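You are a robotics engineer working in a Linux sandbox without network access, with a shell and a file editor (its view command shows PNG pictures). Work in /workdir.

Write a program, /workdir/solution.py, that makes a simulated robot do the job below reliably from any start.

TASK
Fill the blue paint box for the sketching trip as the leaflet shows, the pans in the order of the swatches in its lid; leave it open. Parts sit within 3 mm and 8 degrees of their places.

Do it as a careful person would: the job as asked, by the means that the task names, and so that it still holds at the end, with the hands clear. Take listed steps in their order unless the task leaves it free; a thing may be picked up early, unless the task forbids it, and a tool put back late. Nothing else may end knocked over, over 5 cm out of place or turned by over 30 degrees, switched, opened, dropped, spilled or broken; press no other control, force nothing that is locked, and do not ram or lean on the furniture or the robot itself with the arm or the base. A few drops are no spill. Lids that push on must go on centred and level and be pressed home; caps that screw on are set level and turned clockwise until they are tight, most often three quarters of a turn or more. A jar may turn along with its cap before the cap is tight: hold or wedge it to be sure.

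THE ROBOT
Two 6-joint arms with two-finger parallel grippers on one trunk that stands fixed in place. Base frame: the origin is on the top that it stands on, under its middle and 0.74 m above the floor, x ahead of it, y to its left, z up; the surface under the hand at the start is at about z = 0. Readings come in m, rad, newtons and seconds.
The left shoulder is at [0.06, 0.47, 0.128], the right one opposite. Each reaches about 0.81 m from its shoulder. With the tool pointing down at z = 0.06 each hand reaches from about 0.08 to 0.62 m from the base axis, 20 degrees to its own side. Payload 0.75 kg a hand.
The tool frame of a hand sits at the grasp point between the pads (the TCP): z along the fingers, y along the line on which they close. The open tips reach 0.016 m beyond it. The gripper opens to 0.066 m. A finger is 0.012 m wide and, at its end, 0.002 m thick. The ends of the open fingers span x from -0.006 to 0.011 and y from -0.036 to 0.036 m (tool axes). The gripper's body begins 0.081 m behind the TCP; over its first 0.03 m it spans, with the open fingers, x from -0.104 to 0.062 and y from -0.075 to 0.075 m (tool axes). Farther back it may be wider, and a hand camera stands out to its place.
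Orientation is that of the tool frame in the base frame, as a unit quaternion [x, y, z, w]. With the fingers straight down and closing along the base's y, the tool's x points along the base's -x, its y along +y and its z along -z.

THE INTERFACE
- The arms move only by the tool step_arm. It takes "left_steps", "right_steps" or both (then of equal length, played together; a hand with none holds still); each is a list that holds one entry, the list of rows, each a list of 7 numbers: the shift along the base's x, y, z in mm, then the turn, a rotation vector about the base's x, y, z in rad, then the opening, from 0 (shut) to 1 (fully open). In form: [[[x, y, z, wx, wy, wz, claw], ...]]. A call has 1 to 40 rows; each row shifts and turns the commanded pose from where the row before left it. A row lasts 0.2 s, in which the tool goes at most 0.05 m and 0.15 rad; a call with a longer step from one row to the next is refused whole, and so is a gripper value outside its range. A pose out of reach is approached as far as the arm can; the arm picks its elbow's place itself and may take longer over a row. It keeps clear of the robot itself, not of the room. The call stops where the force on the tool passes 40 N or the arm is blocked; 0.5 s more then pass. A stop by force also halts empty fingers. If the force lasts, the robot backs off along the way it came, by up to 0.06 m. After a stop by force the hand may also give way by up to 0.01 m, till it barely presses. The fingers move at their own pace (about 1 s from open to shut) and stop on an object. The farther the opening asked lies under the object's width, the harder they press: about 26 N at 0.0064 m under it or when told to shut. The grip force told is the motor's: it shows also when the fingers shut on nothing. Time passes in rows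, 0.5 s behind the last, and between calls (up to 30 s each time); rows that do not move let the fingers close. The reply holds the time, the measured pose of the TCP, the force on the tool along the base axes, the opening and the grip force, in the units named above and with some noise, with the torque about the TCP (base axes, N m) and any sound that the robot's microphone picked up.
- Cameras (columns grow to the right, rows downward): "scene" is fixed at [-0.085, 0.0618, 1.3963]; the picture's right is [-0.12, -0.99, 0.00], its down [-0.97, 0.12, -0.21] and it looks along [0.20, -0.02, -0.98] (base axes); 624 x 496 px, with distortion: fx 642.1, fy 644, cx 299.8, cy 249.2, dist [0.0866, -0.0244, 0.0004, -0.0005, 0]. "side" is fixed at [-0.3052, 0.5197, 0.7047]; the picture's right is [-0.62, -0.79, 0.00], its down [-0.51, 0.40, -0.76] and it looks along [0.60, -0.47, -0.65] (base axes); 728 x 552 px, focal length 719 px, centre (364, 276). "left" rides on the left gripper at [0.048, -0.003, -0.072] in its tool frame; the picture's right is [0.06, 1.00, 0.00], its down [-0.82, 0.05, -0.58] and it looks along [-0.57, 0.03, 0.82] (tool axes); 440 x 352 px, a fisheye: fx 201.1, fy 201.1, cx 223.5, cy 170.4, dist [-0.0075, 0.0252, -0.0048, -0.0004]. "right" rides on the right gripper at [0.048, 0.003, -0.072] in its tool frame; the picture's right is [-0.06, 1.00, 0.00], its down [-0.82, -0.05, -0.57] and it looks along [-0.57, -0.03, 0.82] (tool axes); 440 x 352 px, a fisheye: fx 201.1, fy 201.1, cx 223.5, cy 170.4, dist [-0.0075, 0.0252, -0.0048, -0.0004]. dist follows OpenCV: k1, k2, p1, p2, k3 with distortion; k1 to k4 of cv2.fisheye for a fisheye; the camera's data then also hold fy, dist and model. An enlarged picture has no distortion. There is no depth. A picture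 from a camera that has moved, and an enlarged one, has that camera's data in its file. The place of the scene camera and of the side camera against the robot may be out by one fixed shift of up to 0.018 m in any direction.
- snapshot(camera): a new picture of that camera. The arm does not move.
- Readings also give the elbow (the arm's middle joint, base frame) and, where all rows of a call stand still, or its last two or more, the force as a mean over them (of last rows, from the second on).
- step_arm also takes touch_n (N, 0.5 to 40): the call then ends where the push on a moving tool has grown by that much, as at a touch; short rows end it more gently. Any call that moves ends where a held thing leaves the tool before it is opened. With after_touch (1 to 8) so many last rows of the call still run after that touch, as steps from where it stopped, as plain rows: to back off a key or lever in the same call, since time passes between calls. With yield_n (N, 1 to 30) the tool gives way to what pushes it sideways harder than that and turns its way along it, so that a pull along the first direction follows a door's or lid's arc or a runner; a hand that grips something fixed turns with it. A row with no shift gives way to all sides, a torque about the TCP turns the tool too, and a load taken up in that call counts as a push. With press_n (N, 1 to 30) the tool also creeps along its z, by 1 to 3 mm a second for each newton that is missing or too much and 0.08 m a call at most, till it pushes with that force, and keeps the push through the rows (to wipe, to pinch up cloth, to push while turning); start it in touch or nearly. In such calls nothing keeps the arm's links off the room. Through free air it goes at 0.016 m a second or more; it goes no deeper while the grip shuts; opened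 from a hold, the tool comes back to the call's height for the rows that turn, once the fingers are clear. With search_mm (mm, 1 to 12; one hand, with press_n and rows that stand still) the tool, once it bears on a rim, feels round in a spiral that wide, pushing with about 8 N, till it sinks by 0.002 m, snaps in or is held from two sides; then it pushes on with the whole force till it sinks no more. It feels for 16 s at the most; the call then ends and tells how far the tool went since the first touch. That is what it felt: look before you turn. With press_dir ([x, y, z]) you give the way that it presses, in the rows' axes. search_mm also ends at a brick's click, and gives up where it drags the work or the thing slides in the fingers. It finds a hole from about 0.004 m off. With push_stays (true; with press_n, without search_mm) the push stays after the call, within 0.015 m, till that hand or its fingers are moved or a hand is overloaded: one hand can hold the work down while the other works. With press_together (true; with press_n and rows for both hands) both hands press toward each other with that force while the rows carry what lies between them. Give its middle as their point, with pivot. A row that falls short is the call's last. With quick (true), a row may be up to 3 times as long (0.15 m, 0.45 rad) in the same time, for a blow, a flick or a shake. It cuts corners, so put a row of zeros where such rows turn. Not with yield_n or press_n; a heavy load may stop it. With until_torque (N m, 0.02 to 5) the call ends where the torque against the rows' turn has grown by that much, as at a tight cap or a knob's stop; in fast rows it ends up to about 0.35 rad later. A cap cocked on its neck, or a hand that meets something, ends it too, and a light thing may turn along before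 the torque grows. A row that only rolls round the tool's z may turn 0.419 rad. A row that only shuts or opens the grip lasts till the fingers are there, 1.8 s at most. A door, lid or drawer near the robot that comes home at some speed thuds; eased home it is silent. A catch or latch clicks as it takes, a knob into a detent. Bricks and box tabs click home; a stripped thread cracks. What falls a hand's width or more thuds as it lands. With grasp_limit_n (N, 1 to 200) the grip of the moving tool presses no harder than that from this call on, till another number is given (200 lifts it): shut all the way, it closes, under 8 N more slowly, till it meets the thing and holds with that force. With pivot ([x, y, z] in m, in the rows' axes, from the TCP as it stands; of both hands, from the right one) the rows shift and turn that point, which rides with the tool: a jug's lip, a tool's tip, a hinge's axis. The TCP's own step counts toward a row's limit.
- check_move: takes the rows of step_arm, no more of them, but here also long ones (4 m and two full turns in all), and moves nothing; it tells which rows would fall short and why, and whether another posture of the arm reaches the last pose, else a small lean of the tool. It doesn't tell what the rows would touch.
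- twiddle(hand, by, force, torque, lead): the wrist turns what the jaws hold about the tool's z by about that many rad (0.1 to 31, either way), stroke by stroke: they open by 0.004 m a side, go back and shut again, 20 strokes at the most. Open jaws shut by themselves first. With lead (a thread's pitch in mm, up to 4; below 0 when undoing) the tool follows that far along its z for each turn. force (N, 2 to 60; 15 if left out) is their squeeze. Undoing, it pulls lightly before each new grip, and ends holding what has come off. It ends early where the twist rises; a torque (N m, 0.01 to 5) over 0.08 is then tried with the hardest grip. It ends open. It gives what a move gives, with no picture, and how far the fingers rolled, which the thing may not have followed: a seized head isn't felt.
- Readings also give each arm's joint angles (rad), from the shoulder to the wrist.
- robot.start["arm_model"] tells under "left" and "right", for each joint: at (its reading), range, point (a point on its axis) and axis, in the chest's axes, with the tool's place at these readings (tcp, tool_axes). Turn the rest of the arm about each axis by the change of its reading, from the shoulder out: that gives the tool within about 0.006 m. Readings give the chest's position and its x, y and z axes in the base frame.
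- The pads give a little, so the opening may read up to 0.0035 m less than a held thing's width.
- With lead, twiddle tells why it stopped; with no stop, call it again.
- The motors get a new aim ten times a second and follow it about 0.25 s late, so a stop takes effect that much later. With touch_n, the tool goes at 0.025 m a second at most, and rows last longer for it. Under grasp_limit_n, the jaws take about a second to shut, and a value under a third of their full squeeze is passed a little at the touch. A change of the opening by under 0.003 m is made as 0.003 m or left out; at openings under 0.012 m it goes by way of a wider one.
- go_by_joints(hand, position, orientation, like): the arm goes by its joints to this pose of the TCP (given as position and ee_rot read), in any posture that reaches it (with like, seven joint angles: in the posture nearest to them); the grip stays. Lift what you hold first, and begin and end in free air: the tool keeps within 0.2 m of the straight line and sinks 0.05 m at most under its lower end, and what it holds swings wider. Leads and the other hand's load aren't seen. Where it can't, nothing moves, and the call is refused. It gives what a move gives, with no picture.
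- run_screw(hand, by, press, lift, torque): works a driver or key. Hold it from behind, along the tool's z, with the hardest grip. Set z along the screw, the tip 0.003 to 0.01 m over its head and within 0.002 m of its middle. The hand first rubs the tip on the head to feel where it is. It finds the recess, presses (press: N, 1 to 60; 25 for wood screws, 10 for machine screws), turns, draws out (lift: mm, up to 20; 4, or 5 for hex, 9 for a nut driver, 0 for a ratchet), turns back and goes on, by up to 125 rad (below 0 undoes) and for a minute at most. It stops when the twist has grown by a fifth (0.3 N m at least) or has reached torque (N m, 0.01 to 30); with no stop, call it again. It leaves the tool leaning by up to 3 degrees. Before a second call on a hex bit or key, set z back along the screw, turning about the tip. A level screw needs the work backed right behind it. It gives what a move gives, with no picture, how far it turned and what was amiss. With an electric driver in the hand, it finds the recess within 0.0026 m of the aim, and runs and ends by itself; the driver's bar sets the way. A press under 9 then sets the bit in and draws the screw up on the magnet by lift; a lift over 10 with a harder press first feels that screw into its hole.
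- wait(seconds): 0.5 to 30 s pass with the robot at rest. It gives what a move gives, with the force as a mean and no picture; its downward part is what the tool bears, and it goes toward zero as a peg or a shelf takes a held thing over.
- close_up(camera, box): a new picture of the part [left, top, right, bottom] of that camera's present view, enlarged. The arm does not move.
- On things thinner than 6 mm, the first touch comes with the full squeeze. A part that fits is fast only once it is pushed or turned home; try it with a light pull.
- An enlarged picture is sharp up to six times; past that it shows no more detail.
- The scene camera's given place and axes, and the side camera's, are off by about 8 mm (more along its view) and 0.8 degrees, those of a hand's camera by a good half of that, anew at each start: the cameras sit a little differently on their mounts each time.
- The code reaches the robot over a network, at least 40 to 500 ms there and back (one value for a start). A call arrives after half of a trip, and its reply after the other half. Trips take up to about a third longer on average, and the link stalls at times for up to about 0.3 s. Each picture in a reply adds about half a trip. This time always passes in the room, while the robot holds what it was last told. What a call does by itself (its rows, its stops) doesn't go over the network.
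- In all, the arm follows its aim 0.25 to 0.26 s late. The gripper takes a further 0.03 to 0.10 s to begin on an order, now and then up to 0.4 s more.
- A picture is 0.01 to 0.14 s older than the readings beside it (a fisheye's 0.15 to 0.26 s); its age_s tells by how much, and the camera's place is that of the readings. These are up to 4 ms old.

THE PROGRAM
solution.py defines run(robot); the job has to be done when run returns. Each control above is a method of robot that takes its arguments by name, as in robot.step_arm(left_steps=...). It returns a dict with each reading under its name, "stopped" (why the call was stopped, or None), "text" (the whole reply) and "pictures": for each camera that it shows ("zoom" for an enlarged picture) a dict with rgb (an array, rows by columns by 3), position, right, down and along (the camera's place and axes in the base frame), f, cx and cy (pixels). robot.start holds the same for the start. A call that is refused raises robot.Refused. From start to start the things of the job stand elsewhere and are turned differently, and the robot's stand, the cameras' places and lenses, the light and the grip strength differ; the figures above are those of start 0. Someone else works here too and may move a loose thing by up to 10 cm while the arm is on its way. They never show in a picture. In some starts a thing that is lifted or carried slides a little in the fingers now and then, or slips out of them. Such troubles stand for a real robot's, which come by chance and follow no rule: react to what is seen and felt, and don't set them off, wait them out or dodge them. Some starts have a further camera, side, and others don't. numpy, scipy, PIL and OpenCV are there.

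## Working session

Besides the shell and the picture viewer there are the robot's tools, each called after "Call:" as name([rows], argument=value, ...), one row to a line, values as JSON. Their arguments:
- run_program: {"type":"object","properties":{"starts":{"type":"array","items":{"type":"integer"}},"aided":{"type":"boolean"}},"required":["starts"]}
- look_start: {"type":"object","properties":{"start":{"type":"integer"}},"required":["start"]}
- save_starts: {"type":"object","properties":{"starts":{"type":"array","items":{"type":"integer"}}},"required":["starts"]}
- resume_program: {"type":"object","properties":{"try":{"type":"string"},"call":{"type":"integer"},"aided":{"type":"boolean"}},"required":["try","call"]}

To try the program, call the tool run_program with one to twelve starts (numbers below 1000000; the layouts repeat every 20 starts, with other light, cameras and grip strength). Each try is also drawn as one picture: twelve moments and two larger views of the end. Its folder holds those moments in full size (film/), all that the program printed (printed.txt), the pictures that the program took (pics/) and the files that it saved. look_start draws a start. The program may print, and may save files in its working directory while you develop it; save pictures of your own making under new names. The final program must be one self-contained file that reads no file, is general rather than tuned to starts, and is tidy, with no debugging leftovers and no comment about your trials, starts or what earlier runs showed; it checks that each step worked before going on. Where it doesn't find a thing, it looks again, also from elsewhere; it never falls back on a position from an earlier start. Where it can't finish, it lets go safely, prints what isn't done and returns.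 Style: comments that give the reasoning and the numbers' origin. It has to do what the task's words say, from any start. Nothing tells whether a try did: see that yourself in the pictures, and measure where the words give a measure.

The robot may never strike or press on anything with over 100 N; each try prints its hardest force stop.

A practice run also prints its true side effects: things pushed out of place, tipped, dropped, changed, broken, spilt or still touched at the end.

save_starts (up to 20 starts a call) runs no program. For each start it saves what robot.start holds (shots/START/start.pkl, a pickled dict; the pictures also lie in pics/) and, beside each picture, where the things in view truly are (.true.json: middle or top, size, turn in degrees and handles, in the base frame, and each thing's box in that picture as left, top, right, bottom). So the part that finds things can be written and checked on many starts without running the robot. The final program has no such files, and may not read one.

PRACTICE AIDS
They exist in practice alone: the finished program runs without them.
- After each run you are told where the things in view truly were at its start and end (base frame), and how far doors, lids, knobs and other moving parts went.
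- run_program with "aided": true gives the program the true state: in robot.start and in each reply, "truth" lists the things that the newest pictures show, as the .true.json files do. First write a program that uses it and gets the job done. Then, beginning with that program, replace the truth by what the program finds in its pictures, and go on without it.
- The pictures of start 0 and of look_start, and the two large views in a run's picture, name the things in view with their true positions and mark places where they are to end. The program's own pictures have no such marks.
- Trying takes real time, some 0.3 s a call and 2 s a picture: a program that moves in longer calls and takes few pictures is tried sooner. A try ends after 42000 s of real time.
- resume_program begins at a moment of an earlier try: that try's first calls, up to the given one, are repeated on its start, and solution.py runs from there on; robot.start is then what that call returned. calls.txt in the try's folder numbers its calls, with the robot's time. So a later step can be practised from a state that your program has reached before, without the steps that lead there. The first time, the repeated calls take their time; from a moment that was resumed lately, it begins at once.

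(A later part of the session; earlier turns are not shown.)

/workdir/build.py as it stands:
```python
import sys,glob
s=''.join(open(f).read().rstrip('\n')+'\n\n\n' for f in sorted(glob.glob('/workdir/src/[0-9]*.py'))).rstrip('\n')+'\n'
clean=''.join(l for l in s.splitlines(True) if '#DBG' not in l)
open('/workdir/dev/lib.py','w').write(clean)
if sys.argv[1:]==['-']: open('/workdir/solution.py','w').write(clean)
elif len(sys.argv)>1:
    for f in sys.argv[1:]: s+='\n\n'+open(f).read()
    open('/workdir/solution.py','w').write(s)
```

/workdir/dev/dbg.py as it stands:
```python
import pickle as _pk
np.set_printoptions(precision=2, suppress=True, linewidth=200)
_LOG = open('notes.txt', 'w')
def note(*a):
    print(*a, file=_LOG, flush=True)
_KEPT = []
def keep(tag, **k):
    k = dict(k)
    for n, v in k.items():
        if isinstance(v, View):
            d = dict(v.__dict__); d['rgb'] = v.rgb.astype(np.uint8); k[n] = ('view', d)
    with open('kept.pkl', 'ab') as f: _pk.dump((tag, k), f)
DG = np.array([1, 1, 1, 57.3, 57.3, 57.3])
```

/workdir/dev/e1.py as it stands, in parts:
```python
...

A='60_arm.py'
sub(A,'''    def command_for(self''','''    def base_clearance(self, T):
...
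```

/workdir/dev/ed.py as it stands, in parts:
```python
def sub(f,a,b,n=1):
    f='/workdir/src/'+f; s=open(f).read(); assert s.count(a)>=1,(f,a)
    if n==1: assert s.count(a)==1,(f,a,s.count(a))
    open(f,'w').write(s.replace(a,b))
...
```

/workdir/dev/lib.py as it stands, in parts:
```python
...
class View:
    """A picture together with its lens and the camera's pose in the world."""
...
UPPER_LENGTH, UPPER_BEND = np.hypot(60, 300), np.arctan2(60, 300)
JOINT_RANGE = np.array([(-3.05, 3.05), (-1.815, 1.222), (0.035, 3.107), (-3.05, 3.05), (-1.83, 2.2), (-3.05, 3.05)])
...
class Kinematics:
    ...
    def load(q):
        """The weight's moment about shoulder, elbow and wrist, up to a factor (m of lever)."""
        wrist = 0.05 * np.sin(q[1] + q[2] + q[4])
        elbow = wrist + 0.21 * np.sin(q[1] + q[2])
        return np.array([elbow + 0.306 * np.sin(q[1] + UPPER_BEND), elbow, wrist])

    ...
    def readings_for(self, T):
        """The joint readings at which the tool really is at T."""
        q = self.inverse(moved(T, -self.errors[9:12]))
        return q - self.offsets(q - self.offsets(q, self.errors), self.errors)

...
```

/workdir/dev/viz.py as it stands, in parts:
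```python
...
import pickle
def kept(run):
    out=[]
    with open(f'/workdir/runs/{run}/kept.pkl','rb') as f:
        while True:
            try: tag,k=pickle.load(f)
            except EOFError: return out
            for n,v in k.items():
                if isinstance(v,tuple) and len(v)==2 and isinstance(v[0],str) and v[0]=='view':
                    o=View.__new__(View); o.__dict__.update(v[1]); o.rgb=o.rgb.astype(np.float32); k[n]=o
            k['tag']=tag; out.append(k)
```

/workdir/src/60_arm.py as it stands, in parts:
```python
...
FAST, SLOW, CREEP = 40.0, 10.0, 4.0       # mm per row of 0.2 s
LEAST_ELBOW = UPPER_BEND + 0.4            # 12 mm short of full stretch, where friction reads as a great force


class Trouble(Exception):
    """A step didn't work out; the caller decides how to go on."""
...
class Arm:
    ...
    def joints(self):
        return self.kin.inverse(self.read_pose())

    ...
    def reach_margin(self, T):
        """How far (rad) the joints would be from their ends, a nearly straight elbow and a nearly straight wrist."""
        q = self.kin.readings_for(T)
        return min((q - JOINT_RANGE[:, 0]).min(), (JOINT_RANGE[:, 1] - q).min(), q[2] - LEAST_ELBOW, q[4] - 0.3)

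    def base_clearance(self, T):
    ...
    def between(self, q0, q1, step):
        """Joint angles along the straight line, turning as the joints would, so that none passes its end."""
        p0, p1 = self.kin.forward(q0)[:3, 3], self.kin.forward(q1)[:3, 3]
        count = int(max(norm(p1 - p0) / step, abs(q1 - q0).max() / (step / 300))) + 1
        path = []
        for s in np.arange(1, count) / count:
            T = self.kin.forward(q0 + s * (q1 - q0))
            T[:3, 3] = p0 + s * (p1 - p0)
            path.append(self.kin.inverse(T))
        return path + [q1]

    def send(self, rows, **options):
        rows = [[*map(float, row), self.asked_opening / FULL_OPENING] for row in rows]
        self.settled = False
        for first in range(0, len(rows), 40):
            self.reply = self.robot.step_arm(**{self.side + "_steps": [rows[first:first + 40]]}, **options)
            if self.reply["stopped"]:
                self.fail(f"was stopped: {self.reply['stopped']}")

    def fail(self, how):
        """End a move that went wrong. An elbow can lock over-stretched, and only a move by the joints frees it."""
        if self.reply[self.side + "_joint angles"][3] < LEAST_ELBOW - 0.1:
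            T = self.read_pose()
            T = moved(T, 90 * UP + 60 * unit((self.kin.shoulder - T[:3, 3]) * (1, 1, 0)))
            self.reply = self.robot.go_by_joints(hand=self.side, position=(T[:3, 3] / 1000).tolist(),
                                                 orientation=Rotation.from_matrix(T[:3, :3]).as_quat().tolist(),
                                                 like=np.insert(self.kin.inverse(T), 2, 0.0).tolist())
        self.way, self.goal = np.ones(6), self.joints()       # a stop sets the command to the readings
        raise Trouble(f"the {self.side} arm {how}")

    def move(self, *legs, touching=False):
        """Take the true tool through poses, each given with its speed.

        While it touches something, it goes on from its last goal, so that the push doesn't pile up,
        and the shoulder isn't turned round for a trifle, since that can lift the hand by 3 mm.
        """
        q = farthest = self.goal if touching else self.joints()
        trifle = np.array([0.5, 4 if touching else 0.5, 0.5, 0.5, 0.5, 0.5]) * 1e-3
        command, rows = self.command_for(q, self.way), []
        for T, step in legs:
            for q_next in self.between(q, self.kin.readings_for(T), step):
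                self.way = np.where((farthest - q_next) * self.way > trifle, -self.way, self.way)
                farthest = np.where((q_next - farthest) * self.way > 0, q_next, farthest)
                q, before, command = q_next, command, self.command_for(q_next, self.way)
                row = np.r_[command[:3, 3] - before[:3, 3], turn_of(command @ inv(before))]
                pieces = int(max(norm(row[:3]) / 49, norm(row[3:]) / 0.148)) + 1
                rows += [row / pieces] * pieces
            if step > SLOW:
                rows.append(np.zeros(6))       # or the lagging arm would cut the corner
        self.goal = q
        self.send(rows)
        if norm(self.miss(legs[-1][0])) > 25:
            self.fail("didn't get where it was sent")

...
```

```bash
cd /workdir/dev; python3 - <<'EOF'
from ed import *
f='60_arm.py'
between(f,'''                self.fail(f"was stopped''','''    def move(self''','''                self.way, self.goal = np.ones(6), self.joints()       # a stop sets the command to the readings
                raise Trouble(f"the {self.side} arm was stopped: {self.reply['stopped']}")

''')
sub(f,'''            self.fail("didn't get where it was sent")''','''            raise Trouble(f"the {self.side} arm didn't get where it was sent")''')
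sub(f,'''LEAST_ELBOW = UPPER_BEND + 0.4            # 12 mm short of full stretch, where friction reads as a great force
''','''LEAST_ELBOW = UPPER_BEND + 0.35           # 9 mm short of full stretch, where the elbow can lock the wrong way
''')
sub(f,'''        """How far (rad) the joints would be from their ends, a nearly straight elbow and a nearly straight wrist."""
        q = self.kin.readings_for(T)
        return min((q - JOINT_RANGE[:, 0]).min(), (JOINT_RANGE[:, 1] - q).min(), q[2] - LEAST_ELBOW, q[4] - 0.3)
''','''        """How far (rad) the joints would be from their ends, and from a nearly straight elbow or wrist."""
        q = self.kin.readings_for(T)
        return min(*(q - JOINT_RANGE[:, 0]), *(JOINT_RANGE[:, 1] - q), q[2] - LEAST_ELBOW - 0.05, q[4] - 0.3)
''')
sub(f,'''        """Joint angles along the straight line, turning as the joints would, so that none passes its end."""''',
'''        """Joint angles along the straight line, turning as the joints would, and never at full stretch."""''')
sub(f,'''        return path + [q1]
''','''        return [q + max(0, LEAST_ELBOW - q[2]) * np.array([0, -0.5, 1, 0, -0.5, 0]) for q in path + [q1]]
''')
s=open('dbg.py').read()
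s=s.replace("with open('kept.pkl', 'ab') as f:","_KEPT.append(tag)\n    with open('kept%02d.pkl' % (len(_KEPT) // 30), 'ab') as f:")
open('dbg.py','w').write(s)
s=open('viz.py').read()
i=s.index('def kept(run)')
s=s[:i]+'''def kept(run):
    import glob
    out=[]
    for name in sorted(glob.glob(f'/workdir/runs/{run}/kept*.pkl')):
      with open(name,'rb') as f:
        while True:
            try: tag,k=pickle.load(f)
            except EOFError: break
            for n,v in k.items():
                if isinstance(v,tuple) and len(v)==2 and isinstance(v[0],str) and v[0]=='view':
                    o=View.__new__(View); o.__dict__.update(v[1]); o.rgb=o.rgb.astype(np.float32); k[n]=o
            k['tag']=tag; out.append(k)
    return out
'''
open('viz.py','w').write(s)
EOF
cd ..; python3 build.py dev/dbg.py; rm -rf dev/src_021; cp -r src dev/src_021; sed -n '/def insert/,/def put_in/p' src/80_job.py | grep -v DBG | tail -42
```

```text
        def foot():
            return apply(inv(box @ part.mouth) @ arm.held_pose(), shape.foot())

        def lowest():
            return foot()[:, 2].min()

        start = -shape.offset
        if norm(arm.miss(tool_at(HOVER_HEIGHT, start))) > 20:
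            self.travel(arm, tool_at(HOVER_HEIGHT, start))
        arm.descend(tool_at(0, start), (10, 6, 3))
        for height in (2.5, 2, 2):
            if abs(foot().mean(0)[:2] - start * np.array(corner)).max() < 1.3:
                break
            arm.descend(tool_at(0, start), (height,))
        height = -shape.dip
        for _ in range(3):
            arm.move((tool_at(height, start), CREEP))
            if lowest() < 0.6 * height:
                break
        if lowest() > -0.5:
            return False
        # Sliding on past the wall would push the box and lift the part, so only an axis that lags goes farther.
        shift, height = np.full(2, SLIDE + 0.5), height - shape.sink
        arm.move((tool_at(height + 0.75 * shape.sink, SLIDE), 2), (tool_at(height, shift), 2), touching=True)
        for _ in range(3):
            lagging = foot().mean(0)[:2] * corner < -0.2
            if not lagging.any() or (shape.sink and lowest() < -shape.fall - 1.7):
                break
            shift += 2.5 * lagging
            height -= max(0, lowest() + shape.dip)
            arm.move((tool_at(height, shift), 2), touching=True)
        height, shift = min(height, max(lowest() - 2.5, -shape.depth - 1)) if shape.sink else height, shift - 2
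        arm.move((tool_at(height, shift, shape.last_tilt), 2), touching=True)
        if shape.long:
            return lowest() < -2
        if 1.5 - shape.depth < lowest() < -0.3:
            arm.move((tool_at(height - shape.depth - lowest(), shift - 1, 0), 2), touching=True)
        # Had it stayed on the rim, it would have been pushed up in the fingers, which the readings don't show.
        self.measure_hold(arm, sunk=shape.depth)
        return foot()[:, 2].mean() < -2 and foot()[:, 2].max() < -0.8

    def put_in(self, arm, part):
```

```bash
cd /workdir; ls; ls dev src 2>/dev/null | head -150; wc -l solution.py
```

```text
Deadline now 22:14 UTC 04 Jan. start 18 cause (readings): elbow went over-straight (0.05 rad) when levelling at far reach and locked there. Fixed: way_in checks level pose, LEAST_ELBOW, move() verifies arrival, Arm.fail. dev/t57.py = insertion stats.
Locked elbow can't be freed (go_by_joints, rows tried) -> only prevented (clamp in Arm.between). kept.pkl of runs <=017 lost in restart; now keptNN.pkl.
build.py
dev
pics
runs
shots
solution.py
src
start0
dev:
a1.pkl
a1.py
a2.pkl
a2.py
a3.py
a4.py
a5.py
a6.py
a7.py
a8.py
base.py
boxfit0.py
dbg.py
e1.py
e2.py
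ed.py
exp1.py
exp2.py
exp3.py
exp4.py
exp5.py
exp_elbow.py
geo.py
kin.py
lib.py
look.py
m.png
m2.png
mont.py
mos17.png
mos6.png
pb.py
plot.py
sc0.png
sc1.png
sc2.png
sc3.png
sc4.png
sm.py
src_013
src_014
src_016
src_017
src_021
t1.py
t10.pkl
t10.py
t11.py
t12.py
t13.py
t14.py
t15.py
t16.py
t17.py
t18.py
t19.py
t2.pkl
t2.py
t20.py
t21.py
t22.py
t22b.py
t23.py
t24.py
t25.pkl
t25.py
t26.py
t26b.py
t3.py
t30.py
t31.py
t32.py
t33.py
t34.py
t35.py
t36.py
t37.py
t38.py
t39.py
t4.py
t40.py
t41.py
t42.py
t43.py
t44.py
t45.py
t46.py
t47.py
t48.py
t49.py
t5.py
t50.py
t51.py
t52.py
t53.py
t54.py
t55.py
t56.py
t57.py
t58.py
t6.py
t7.py
t8.py
t9.pkl
t9.py
viz.py

src:
10_geometry.py
20_views.py
30_box.py
40_kinematics.py
50_parts.py
60_arm.py
70_room.py
80_job.py
1815 solution.py
```

```bash
cd /workdir; cat build.py; cat dev/dbg.py; cat src/80_job.py
```

```text
import sys,glob
s=''.join(open(f).read().rstrip('\n')+'\n\n\n' for f in sorted(glob.glob('/workdir/src/[0-9]*.py'))).rstrip('\n')+'\n'
clean=''.join(l for l in s.splitlines(True) if '#DBG' not in l)
open('/workdir/dev/lib.py','w').write(clean)
if sys.argv[1:]==['-']: open('/workdir/solution.py','w').write(clean)
elif len(sys.argv)>1:
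    for f in sys.argv[1:]: s+='\n\n'+open(f).read()
    open('/workdir/solution.py','w').write(s)
import pickle as _pk
np.set_printoptions(precision=2, suppress=True, linewidth=200)
_LOG = open('notes.txt', 'w')
def note(*a):
    print(*a, file=_LOG, flush=True)
_KEPT = []
def keep(tag, **k):
    k = dict(k)
    for n, v in k.items():
        if isinstance(v, View):
            d = dict(v.__dict__); d['rgb'] = v.rgb.astype(np.uint8); k[n] = ('view', d)
    _KEPT.append(tag)
    with open('kept%02d.pkl' % (len(_KEPT) // 30), 'ab') as f: _pk.dump((tag, k), f)
DG = np.array([1, 1, 1, 57.3, 57.3, 57.3])
# ---------------------------------------------------------------------------
# The job.
# ---------------------------------------------------------------------------

# Yaw (degrees, for the left arm), lean (degrees) and distance (mm) of the calibration views.
# They differ enough to tell the joints' errors apart; the first ones keep well above the table.
CALIBRATION_VIEWS = ((0, 10, 270), (-50, -20, 300), (-140, -15, 260), (-90, -15, 190), (-90, 10, 230),
                     (-30, -15, 190), (45, 25, 200), (90, 25, 170), (100, 10, 230))
LEANS = np.array([0, 10, -10, 20, -20, 28, -28]) * DEG       # leaning lengthens the reach
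TRAVEL_HEIGHT = 55.0       # of the fingertips: a carried part clears the cups, and wouldn't fall far
LOOK_HEIGHT = 30.0         # of the fingertips over where they will grip
HOVER_HEIGHT = 16.0        # of a part over the insert: clear of the parts that are in
ATTEMPTS = 8               # for each part


def raised(T, height):
    """The tool pose T with the fingertips at least this high."""
    return moved(T, UP * max(0.0, height - (T @ TIP)[2, 3]))


class Job:
    def __init__(self, robot):
        self.room = Room(robot)
        self.arms = [Arm(robot, side) for side in ("left", "right")]
        self.troubles = Trouble, robot.Refused
        self.grips_tried = []       # as tool poses, so that a grip that fails isn't the first choice again

    # ----- getting about

    def ease(self, arm, T, things=(), opening=0.0):
        """1 for a tool pose with room to spare, falling below 0 where joints, hand or fingers have none."""
        fingers = apply(T, fingertip_points(opening))
        return min(1.0, arm.reach_margin(T) / 0.35, arm.reach_margin(moved(T, UP * 45)) / 0.25,
                   (self.room.clearance(apply(T, HAND_POINTS)) - 8) / 25, (arm.base_clearance(T) - 5) / 15,
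                   *((thing.distance(fingers).min() + 1) / 4 for thing in things))

    def route_ease(self, arm, route):
        """The same for the worst point of a route."""
        points = HAND_POINTS
        if arm.held:
            points = np.vstack([points, apply(inv(arm.hold), arm.held.corners())])
        joints = [arm.kin.readings_for(T) for T in route]
        poses = [arm.kin.true_tool(q) for q0, q1 in zip(joints, joints[1:]) for q in arm.between(q0, q1, 20)]
        return min(min(self.room.clearance(apply(T, points)) / 25, arm.base_clearance(T) / 20,
                       (arm.reach_margin(T) + 0.1) / 0.1, 1.0) for T in poses)

    def travel(self, arm, T):
        """Up, across and down to T; by way of the open table if the straight way is tight."""
        here = arm.tool()
        up, over = raised(here, TRAVEL_HEIGHT), raised(T, TRAVEL_HEIGHT)
        routes = [[]]
        for via in ((260, 280), (260, 130), (180, 220), (340, 220)):
            tip = (via[0], -arm.kin.sign * via[1], max(up[2, 3], over[2, 3]) - TIP[2, 3])
            before, after = (moved(S, tip - (S @ TIP)[:3, 3]) for S in (up, over))
            routes += [[before], [after], [before, after]]
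        good = min(self.route_ease(arm, [S, S]) for S in (up, over)) - 0.1
        route = next((r for r in routes if self.route_ease(arm, [up, *r, over]) > good), None)
        if route is None:
            route = max(routes, key=lambda r: self.route_ease(arm, [up, *r, over]))
        if route: note("   via", len(route), round(good, 2), round(self.route_ease(arm, [up, *route, over]), 2))  #DBG
        legs = [(up, SLOW)] * bool(up[2, 3] > here[2, 3]) + [(S, FAST) for S in (*route, over)]
        arm.move(*legs, *[(T, SLOW)] * bool(over[2, 3] > T[2, 3]))

    def park(self, arm):
        """To the arm's own side, out of the other's way and the scene camera's view; low, if it carries."""
        if arm.held:
            here = raised(arm.tool(), TRAVEL_HEIGHT)
            target = moved(here, np.r_[np.array((250, -330 * arm.kin.sign)) - here[:2, 3], 0])
        else:
            target = tool_pose((240, -500 * arm.kin.sign, 260))
        if norm(arm.miss(target)) < 40:
            return
        if self.room.box is None:
            arm.move((raised(arm.tool(), 200), FAST), (target, FAST))
        else:
            self.travel(arm, target)

    def take_turn(self, arm):
        for other in self.arms:
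            if other is not arm:
                self.park(other)

    def find_box(self):
        for arm in self.arms:
            self.park(arm)
        self.room.find_box()

    # ----- calibration

    def calibration_poses(self, arm):
        """Tool poses from which the camera, looking past the fingertips, has the insert in the middle."""
        camera = arm.kin.mount()[:3, 3]
        for yaw, lean, distance in CALIBRATION_VIEWS:
            aim = camera + distance * unit(TIP[:3, 3] - camera)
            for toward_arm in (0, 30, 60):
                T = tool_pose((0, 0, 0), -arm.kin.sign * yaw * DEG, lean * DEG)
                T = moved(T, self.room.box[:3, 3] + (0, -arm.kin.sign * toward_arm, 0) - apply(T, aim))
                if arm.reach_margin(T) > 0.05 and self.room.clearance(apply(T, HAND_POINTS)) > 35:
                    yield T
                    break

    def calibrate(self, arm):
        """Learn the arm's errors from views of the box, which must have stayed where it was meanwhile."""
        for _ in range(4):
            box, edges, sightings = self.room.box, self.room.box_edges(), []
            arm.kin.errors[:] = 0
            fingers_seen = False
            for T in self.calibration_poses(arm):
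                arm.move((T, FAST))
                fingers_seen = fingers_seen or arm.find_fingertips()
                spread = [30, 30, 30, 0.1, 0.1, 0.1]
                rough = rough_box(arm.look(), edges, box, spread, (40, 40, 20, 10, 5))
                view = arm.look(apply(rough.pose, INSERT_CORNERS))
                fit = fit_edges(view, paleness(view), edges, rough.pose, box, spread, (4, 2, 1.5))
                note("cal", arm.side, fingers_seen, round(rough.share, 2), round(fit.share, 2), fit.count)  #DBG
                if fit.share > 0.6 and fit.count > 250:
                    sighting, errors = (view.joints, box @ inv(fit.pose) @ view.camera), arm.kin.errors
                    if arm.kin.calibrate(sightings + [sighting]).max() < 2.5:
                        sightings.append(sighting)
                    else:
                        arm.kin.errors = errors
            self.find_box()
            shift = twist_of(inv(box) @ self.room.box)
            note("calibrated", arm.side, len(sightings), shift, arm.kin.errors * np.r_[[1e3] * 9, [1] * 6, [1e3] * 3])  #DBG
            if fingers_seen and len(sightings) >= 4 and norm(shift[:3]) < 0.7 and abs(shift[5]) < 0.3 * DEG:
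                self.room.origin = arm.kin.errors[9:12].copy()
                return
        raise Trouble(f"the {arm.side} arm could not be calibrated on the box")

    # ----- which thing is which

    def survey(self):
        self.find_box()
        self.room.survey()
        for f in self.room.finds: note("   find", f.shape.name, round(f.score, 2), f.pose[:2, 3], round(yaw_of(f.pose) / DEG), f.colour.round())  #DBG

    def match(self, part):
        """The find that is this part, or None. Pans and swatches are paired so that all fit best."""
        finds = [find for find in self.room.finds if find.shape is part.shape]
        if part.shape is not PAN or not finds:
            return max(finds, key=lambda find: find.score, default=None)
        pans = self.room.waiting(PAN)
        cost = np.array([[paint_mismatch(find.colour, pan.swatch) + 0.3 * max(0, 0.55 - find.score)
                          for find in finds] for pan in pans])
        # Leaving a swatch without a pan costs as much as a clearly different colour.
        cost = np.hstack([cost, np.full((len(pans), len(pans)), 0.17)])
        column = linear_sum_assignment(cost**2)[1][pans.index(part)]
        note("   match", part.name, cost[pans.index(part), :len(finds)], column)  #DBG
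        return finds[column] if column < len(finds) else None

    def search(self, part):
        """Look for a part from above, then with the hand cameras, first where the mast blocks the view."""
        self.survey()
        for x, y in sorted(((x, y) for x in (110, 280, 450) for y in (-360, -180, 0, 180, 360)),
                           key=lambda place: np.hypot(*place)):
            if self.match(part):
                break
            views = [(arm, tool_pose((x + 70 * np.cos(yaw), y + 70 * np.sin(yaw), 130), yaw + np.pi, 15 * DEG))
                     for arm in self.arms for yaw in np.arange(8) * 45 * DEG]
            arm, T = max(views, key=lambda view: self.ease(*view) - 0.1 * (view[0].kin.sign * y > 0))
            if self.ease(arm, T) > 0:
                self.take_turn(arm)
                arm.asked_opening = FULL_OPENING
                self.travel(arm, T)
                view = arm.look(block_corners((x - 120, x + 120), (y - 120, y + 120), (0,)))
                keep("search", view=view)  #DBG
                self.room.gather(view, (x, y), 160)
        return self.match(part)

    # ----- planning

    def way_in(self, arm, part, hold):
        """The easiest way to put in a part held like this: the ease, its turn in the pocket, its low corner."""
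        shape, box = part.shape, self.room.box
        place = (box @ part.seat)[:3, 3]
        things = [thing for thing in self.room.placed_things() if thing.distance(place) < 60]
        outward = unit((place - arm.kin.shoulder)[:2]) @ box[:2, :2]
        opening, ways = shape.width(hold) + 2 * FINGER_GAP, []
        for turn in shape.alike():
            grip = flat(0, 0, 0, turn) @ hold
            level = self.ease(arm, box @ part.seat @ grip, things, opening)
            for corner in shape.low_corners():
                # A long part leads with the end away from the fingers, which then can't lever it out.
                if corner[0] * hold[0, 3] > 25:
                    continue
                # Drawing the wrist toward the shoulder turns that joint round, and the part rises as it does.
                # The wrist follows a long part's slide, and moves off a short part's low corner to level it.
                along = outward @ unit(np.array(corner)) * (-1 if shape.long else 1)
                drawback = 0.6 * max(0, along + 0.1) + 0.2 * part.failures.count((arm, corner))
                tilted = box @ part.entering(corner, -shape.depth, 0) @ grip
                ease = min(level, self.ease(arm, tilted, things, opening)) if level > -0.2 else level
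                ways.append((ease * np.exp(-drawback) if ease > 0 else ease, turn, corner))
        return max(ways, key=lambda way: way[0])

    def grasps(self, find, arms, least_score):
        """All ways to take a thing from among the finds of this score, as (ease, arm, hold), the easiest first."""
        shape, grasps = find.shape, []
        things = [other for other in self.room.finds + self.room.placed_things() + [self.room.case()]
                  if other.score > least_score and other is not find and -2 < other.distance(find.pose[:3, 3]) < 100]
        for arm in arms:
            for lean in LEANS:
                for x, yaw, drawback in shape.grips():
                    T = find.pose @ tool_pose((x, 0, shape.tip_height + 5 * abs(np.sin(lean))), yaw, lean)
                    if self.room.on_insert(find):
                        T, low = raised(T, BOX_TOP + 1), T
                        drawback += 0.2 * (T - low)[2, 3]
                    hold = inv(find.pose) @ T
                    ease = self.ease(arm, T, things, shape.width(hold) + 2 * FINGER_GAP)
                    drawback += 0.4 * sum(other is arm and abs(S - T)[:3, 3].max() < 15 and abs(S - T)[:3, :3].max() < 0.25
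                                          for other, S in self.grips_tried)
                    if ease > 0:
                        grasps.append((ease - drawback - 0.8 * abs(lean - 3 * DEG), arm, hold))
        return sorted(grasps, key=lambda grasp: -grasp[0])

    def plan(self, part, find, arms=None):
        """The arm and the hold for taking a part, and whether they can bring it all the way."""
        arms = arms or self.arms
        grasps = self.grasps(find, arms, 0.5) or self.grasps(find, arms, 0.8)
        if not grasps:
            raise Trouble("it lies where no hand can take it")
        best, best_ease = None, -np.inf
        for ease, arm, hold in grasps:
            if ease + 1 <= best_ease:
                break
            onward = self.way_in(arm, part, hold)[0]
            ease += onward if onward > 0 else -0.5       # it would have to be set down and taken anew
            if ease > best_ease:
                best, best_ease = (arm, hold, onward > 0), ease
        note("   plan", best[0].side, round(best_ease, 2), "" if best[2] else "inf", twist_of(best[1] @ TIP @ inv(DOWN)))  #DBG
        return best

    # ----- taking

    def inspect(self, arm, find, hold):
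        """Measure a find from close above. False if it isn't there."""
        shape = find.shape
        self.take_turn(arm)
        arm.asked_opening = min(shape.width(hold) + 24, FULL_OPENING)
        self.travel(arm, moved(find.pose @ hold, UP * LOOK_HEIGHT))
        if self.room.on_box(find):
            # In the lid, in a pocket, on the insert or on other parts, and perhaps askew.
            heights, tilt = BOX_TOP + np.array([-13, -shape.depth, 0, 7]), 0.15
        else:
            heights, tilt = {shape.rest_height, 0.0}, 0.01
        guesses = [upright(find.pose, z) for z in heights]
        view = arm.look(np.vstack([apply(guess, shape.corners(7)) for guess in guesses]))
        spread = [4, 4, 1 if shape.long else 3, tilt, tilt, 0.1]
        fit = best_fit(shape.measure(view, guess, spread) for guess in guesses)
        note("   inspect", round(fit.share, 2), fit.count, twist_of(inv(find.pose) @ fit.pose) * DG)  #DBG
        keep("inspect", name=shape.name, view=view, T=find.pose, F=fit.pose)  #DBG
        if fit.share < 0.55:
            return False
        find.pose = fit.pose if tilt > 0.1 else upright(fit.pose, fit.pose[2, 3])
        find.score = max(find.score, 1.0)
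        colours = view.colours(apply(fit.pose, PATCH + UP * shape.size[2]))
        if len(colours):
            find.colour = np.median(colours, 0) * WOOD / wood_colour(view.rgb)
        return True

    def take(self, arm, find, hold):
        shape, T = find.shape, find.pose @ hold
        self.grips_tried.append((arm, T))
        arm.asked_opening = shape.width(hold) + 2 * FINGER_GAP
        above = shape.size[2] - shape.tip_height + 5
        arm.descend(T, (above + 6, above, above / 2, 1))
        for _ in range(4):
            miss = arm.miss(T)
            note("   take miss", miss)  #DBG
            if abs(miss[2]) < 1.1 and norm(miss[:2]) < 2.5:
                break
            arm.descend(T, (0,))
            if min(miss[2], arm.miss(T)[2]) > 4:
                raise Trouble("the fingers don't get down to it")
        arm.grip(shape, find.pose)
        note("   grip", arm.opening())  #DBG
        if not arm.holds():
            raise Trouble("the fingers missed it")
        self.room.finds = [other for other in self.room.finds if norm(other.pose[:2, 3] - find.pose[:2, 3]) > 12]

    def measure_hold(self, arm, sunk=-np.inf):
        """See how the part really sits in the fingers, since it may slide there."""
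        arm.settle()
        if not arm.holds():
            raise Trouble("it slipped out")
        shape, guess = arm.held, arm.held_pose()
        view = arm.look(apply(guess, shape.corners(5)))
        view.hidden[:] = 0
        fit = shape.measure(view, guess, [1 if shape.long else 3, 3, 3, 0.06, 0.06, 0.04], arm.held_size(), sunk)
        note("   hold", round(fit.share, 2), fit.count, twist_of(inv(guess) @ fit.pose) * DG, arm.opening())  #DBG
        keep("hold", name=shape.name, view=view, T=guess, F=fit.pose, size=arm.held_size())  #DBG
        if fit.share < 0.45:
            raise Trouble("it isn't seen in the fingers")
        arm.hold = inv(fit.pose) @ view.tool

    # ----- putting in

    def sight_box(self, arm, part):
        """The box's pose as this hand sees it near a pocket, free of the arm's errors. None if it has gone."""
        box = self.room.box
        tip = apply(inv(box) @ arm.tool(), TIP[:3, 3])
        if part.shape.long:
            # The nearly shut fingers hide all edges that run across the groove, except near the box's end.
            ahead = np.sign((inv(box) @ arm.tool())[0, 0]) * 72 - tip[0]
            vantage = raised(moved(arm.tool(), ahead * box[:3, 0]), BOX_TOP + 28)
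            if self.ease(arm, vantage) > -0.2:
                arm.move((raised(arm.tool(), BOX_TOP + 28), SLOW), (vantage, SLOW))
                tip[0] += ahead
        view = arm.look(apply(box @ pose((*tip[:2], 0)), block_corners((-65, 0, 65), (-80, 0, 80), (0,))))
        near = Find(arm.held, arm.held_pose()) if arm.held else Find(part.shape, box @ part.seat)
        for thing in self.room.placed_things() + [near]:
            corners = apply(thing.pose, thing.shape.corners(1.5))
            view.hide(np.c_[corners[:, :2], np.maximum(corners[:, 2], BOX_TOP)])
        # Calibrated, the arm knows the box's height and tilt better than the few edges in sight do.
        pale, edges, spread = paleness(view), self.room.box_edges(), [3, 3, 0.3, 0.002, 0.002, 0.02]
        fit = best_fit(fit_edges(view, pale, edges, box, box, spread, reaches)
                       for reaches in ((3, 2), (8, 5, 3, 2), (20, 12, 6, 3, 2)))
        note("   box", round(fit.share, 2), fit.count, twist_of(inv(box @ part.mouth) @ fit.pose @ part.mouth) * DG)  #DBG
        keep("box", name=part.name, view=view, T=box, F=fit.pose, E=edges)  #DBG
        if fit.share < 0.6 or fit.count < 30:
            return None
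        self.room.box = upright(fit.pose, BOX_TOP)
        return fit.pose

    def insert(self, arm, part, box, turn, corner):
        """Put the held part into its pocket; False if it doesn't go in.

        The pockets leave half a millimetre a side and the arm lands within two. So the part comes
        down tilted and off centre, dips its low corner in and slides that into the pocket's corner.
        """
        shape = part.shape

        def tool_at(height, shift, tilt=1.0):
            return box @ part.entering(corner, height, shift, tilt) @ flat(0, 0, 0, turn) @ arm.hold

        def foot():
            return apply(inv(box @ part.mouth) @ arm.held_pose(), shape.foot())

        def lowest():
            return foot()[:, 2].min()

        def trace(tag): note("     ", tag, foot().mean(0)[:2] * np.where(corner, corner, 1), foot()[:, 2].min().round(1), foot()[:, 2].max().round(1), "yaw", round(wrap(yaw_of(inv(box) @ arm.held_pose()) - turn) / DEG, 2), "tip", round((inv(box) @ arm.tool() @ TIP)[2, 3], 1))  #DBG
        start = -shape.offset
        if norm(arm.miss(tool_at(HOVER_HEIGHT, start))) > 20:
            self.travel(arm, tool_at(HOVER_HEIGHT, start))
        arm.descend(tool_at(0, start), (10, 6, 3))
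        trace("above")  #DBG
        for height in (2.5, 2, 2):
            if abs(foot().mean(0)[:2] - start * np.array(corner)).max() < 1.3:
                break
            arm.descend(tool_at(0, start), (height,))
            trace("again")  #DBG
        height = -shape.dip
        for _ in range(3):
            arm.move((tool_at(height, start), CREEP))
            trace("dip")  #DBG
            if lowest() < 0.6 * height:
                break
        if lowest() > -0.5:
            return False
        # Sliding on past the wall would push the box and lift the part, so only an axis that lags goes farther.
        shift, height = np.full(2, SLIDE + 0.5), height - shape.sink
        arm.move((tool_at(height + 0.75 * shape.sink, SLIDE), 2), (tool_at(height, shift), 2), touching=True)
        trace("slide")  #DBG
        for _ in range(3):
            lagging = foot().mean(0)[:2] * corner < -0.2
            if not lagging.any() or (shape.sink and lowest() < -shape.fall - 1.7):
                break
            shift += 2.5 * lagging
            height -= max(0, lowest() + shape.dip)
            arm.move((tool_at(height, shift), 2), touching=True)
            trace("slide")  #DBG
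        height, shift = min(height, max(lowest() - 2.5, -shape.depth - 1)) if shape.sink else height, shift - 2
        arm.move((tool_at(height, shift, shape.last_tilt), 2), touching=True)
        trace("level")  #DBG
        if shape.long:
            return lowest() < -2
        if 1.5 - shape.depth < lowest() < -0.3:
            arm.move((tool_at(height - shape.depth - lowest(), shift - 1, 0), 2), touching=True)
            trace("home")  #DBG
        # Had it stayed on the rim, it would have been pushed up in the fingers, which the readings don't show.
        self.measure_hold(arm, sunk=shape.depth)
        trace("check")  #DBG
        return foot()[:, 2].mean() < -2 and foot()[:, 2].max() < -0.8

    def put_in(self, arm, part):
        """Carry the held part to its pocket and leave it there. False if this hold won't do."""
        for _ in range(3):
            ease, turn, corner = self.way_in(arm, part, arm.hold)
            note("   way", round(ease, 2), round(turn / DEG), corner)  #DBG
            if ease < -0.1:
                break
            hover = self.room.box @ part.entering(corner, HOVER_HEIGHT, 0) @ flat(0, 0, 0, turn) @ arm.hold
            if norm(arm.miss(hover)) > 30:
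                self.travel(arm, hover)
            self.measure_hold(arm)
            if (arm.hold @ TIP)[2, 3] < part.shape.tip_height - 2.3:
                break       # the fingers would land on the insert first
            box = self.sight_box(arm, part)
            if box is None:
                self.find_box()
                continue
            done = self.insert(arm, part, box, turn, corner)
            if done:
                arm.release()
            arm.lift(24)
            if done:
                return True
            part.failures.append((arm, corner))
        return False

    def sits(self, arm, part, T):
        """Whether a part that this hand's camera sees at T sits in its pocket.

        It is measured to half a millimetre; on the rim, its middle is higher by 2.5 mm at least.
        """
        box = self.sight_box(arm, part)
        error = inv((self.room.box if box is None else box) @ part.seat) @ T
        note("   seated", 1.0, 0, twist_of(error) * DG, arm.reply["time"])  #DBG
        return norm(error[:2, 3]) < 2.2 and abs(error[2, 3]) < 2.5 and tilt_of(error) < 5 * DEG

    def seated(self, arm, part):
        """Look whether the part that the arm has just let go of sits in its pocket."""
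        if part.shape.long:
            self.find_box()
            if not self.room.in_place([part]):
                raise Trouble("it doesn't lie in its groove")
            return True
        seat = self.room.box @ part.seat
        view = arm.look(apply(seat, part.shape.corners(7)))
        fit = part.shape.measure(view, seat, [3, 3, 3, 0.08, 0.08, 0.03], sunk=part.shape.depth)
        keep("seated", name=part.shape.name, view=view, T=seat, F=fit.pose)  #DBG
        if fit.share < 0.8: note("   share", fit.share)  #DBG
        if fit.share < 0.55:
            raise Trouble("it isn't seen in its pocket")
        if self.sits(arm, part, fit.pose):
            return True
        self.room.finds.append(Find(part.shape, fit.pose, 2.0, part.colour))
        return False

    def set_down(self, arm, part):
        """Leave the held part on a bare place from which it can be taken to its pocket."""
        shape = arm.held
        for point in self.room.bare_places(np.hypot(*shape.size[:2]) / 2 + 14)[:40]:
            for yaw in np.arange(8) * 45 * DEG:
                find = Find(shape, flat(*point, yaw), colour=part.colour)
                T = find.pose @ arm.hold
                if self.ease(arm, T) > 0.5 and self.plan(part, find)[2]:
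                    self.travel(arm, moved(T, UP * 20))
                    arm.descend(T, (10, 4, -1))
                    arm.release()
                    self.room.finds.append(find)
                    return
        raise Trouble("there is no bare place to set it down")

    # ----- the whole

    def bring(self, part):
        """One attempt at a step of the leaflet."""
        find = self.match(part) or self.search(part)
        if find is None:
            raise Trouble("it can't be found")
        arm, hold, _ = self.plan(part, find)
        colour = find.colour
        if not self.inspect(arm, find, hold):
            self.room.mistakes.append(find)
            raise Trouble("it isn't where it was seen")
        if self.match(part) is not find:
            return
        if self.room.on_box(find):
            if not part.shape.long and self.sits(arm, part, find.pose):
                part.placed = True
                self.room.finds.remove(find)
                return
            hold = self.plan(part, find, [arm])[1]
            self.travel(arm, moved(find.pose @ hold, UP * LOOK_HEIGHT))
        part.colour = colour
        self.take(arm, find, hold)
        if self.put_in(arm, part):
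            part.placed = self.seated(arm, part)
        else:
            self.set_down(arm, part)

    def clear_hands(self, part):
        """Leave nothing between the fingers: set it down on the table, or if that fails, let go where it is."""
        for arm in self.arms:
            try:
                arm.settle()
                if arm.holds():
                    keep("trouble", view=arm.look(), T=arm.held_pose(), name=arm.held.name)  #DBG
                    self.set_down(arm, part)
            except self.troubles as trouble:
                print(f"{part.name}: {trouble}")
            if arm.held:
                note("   at", arm.held_pose()[:3, 3], arm.opening(), arm.reply["time"])  #DBG
                arm.release()

    def complete(self, part):
        """Attempt a step till the part sits, with a new look at the table after each trouble."""
        troubled = False
        for _ in range(ATTEMPTS):
            note(part.name)  #DBG
            try:
                if troubled or not self.room.finds:
                    self.survey()
                    keep("trouble scene", view=self.room.box_view)  #DBG
                troubled = False
                self.bring(part)
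            except self.troubles as trouble:
                print(f"{part.name}: {trouble}")
                note("TROUBLE", trouble)  #DBG
                troubled = True
                self.clear_hands(part)
            if part.placed:
                return

    def run(self):
        self.find_box()
        for arm in self.arms:
            self.calibrate(arm)
        self.room.read_swatches()
        for part in self.room.parts:
            self.complete(part)
        # A part may have been knocked out since; what looks doubtful from above gets a closer look.
        note("final")  #DBG
        self.find_box()
        placed = [part for part in self.room.parts if part.placed]
        good = self.room.in_place(placed)
        for part in placed:
            if part not in good:
                part.placed = False
                self.room.finds = [Find(part.shape, self.room.box @ part.seat, 2.0, part.colour)]
                self.complete(part)
        for arm in self.arms:
            self.park(arm)
        self.find_box(); self.room.in_place([])  #DBG


def run(robot):
    job = Job(robot)
    try:
        job.run()
    except job.troubles as trouble:
        print(f"Stopping: {trouble}")
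    missing = [part.name for part in job.room.waiting()]
    print("Not in place: " + ", ".join(missing) if missing else "The paint box is filled.")
```

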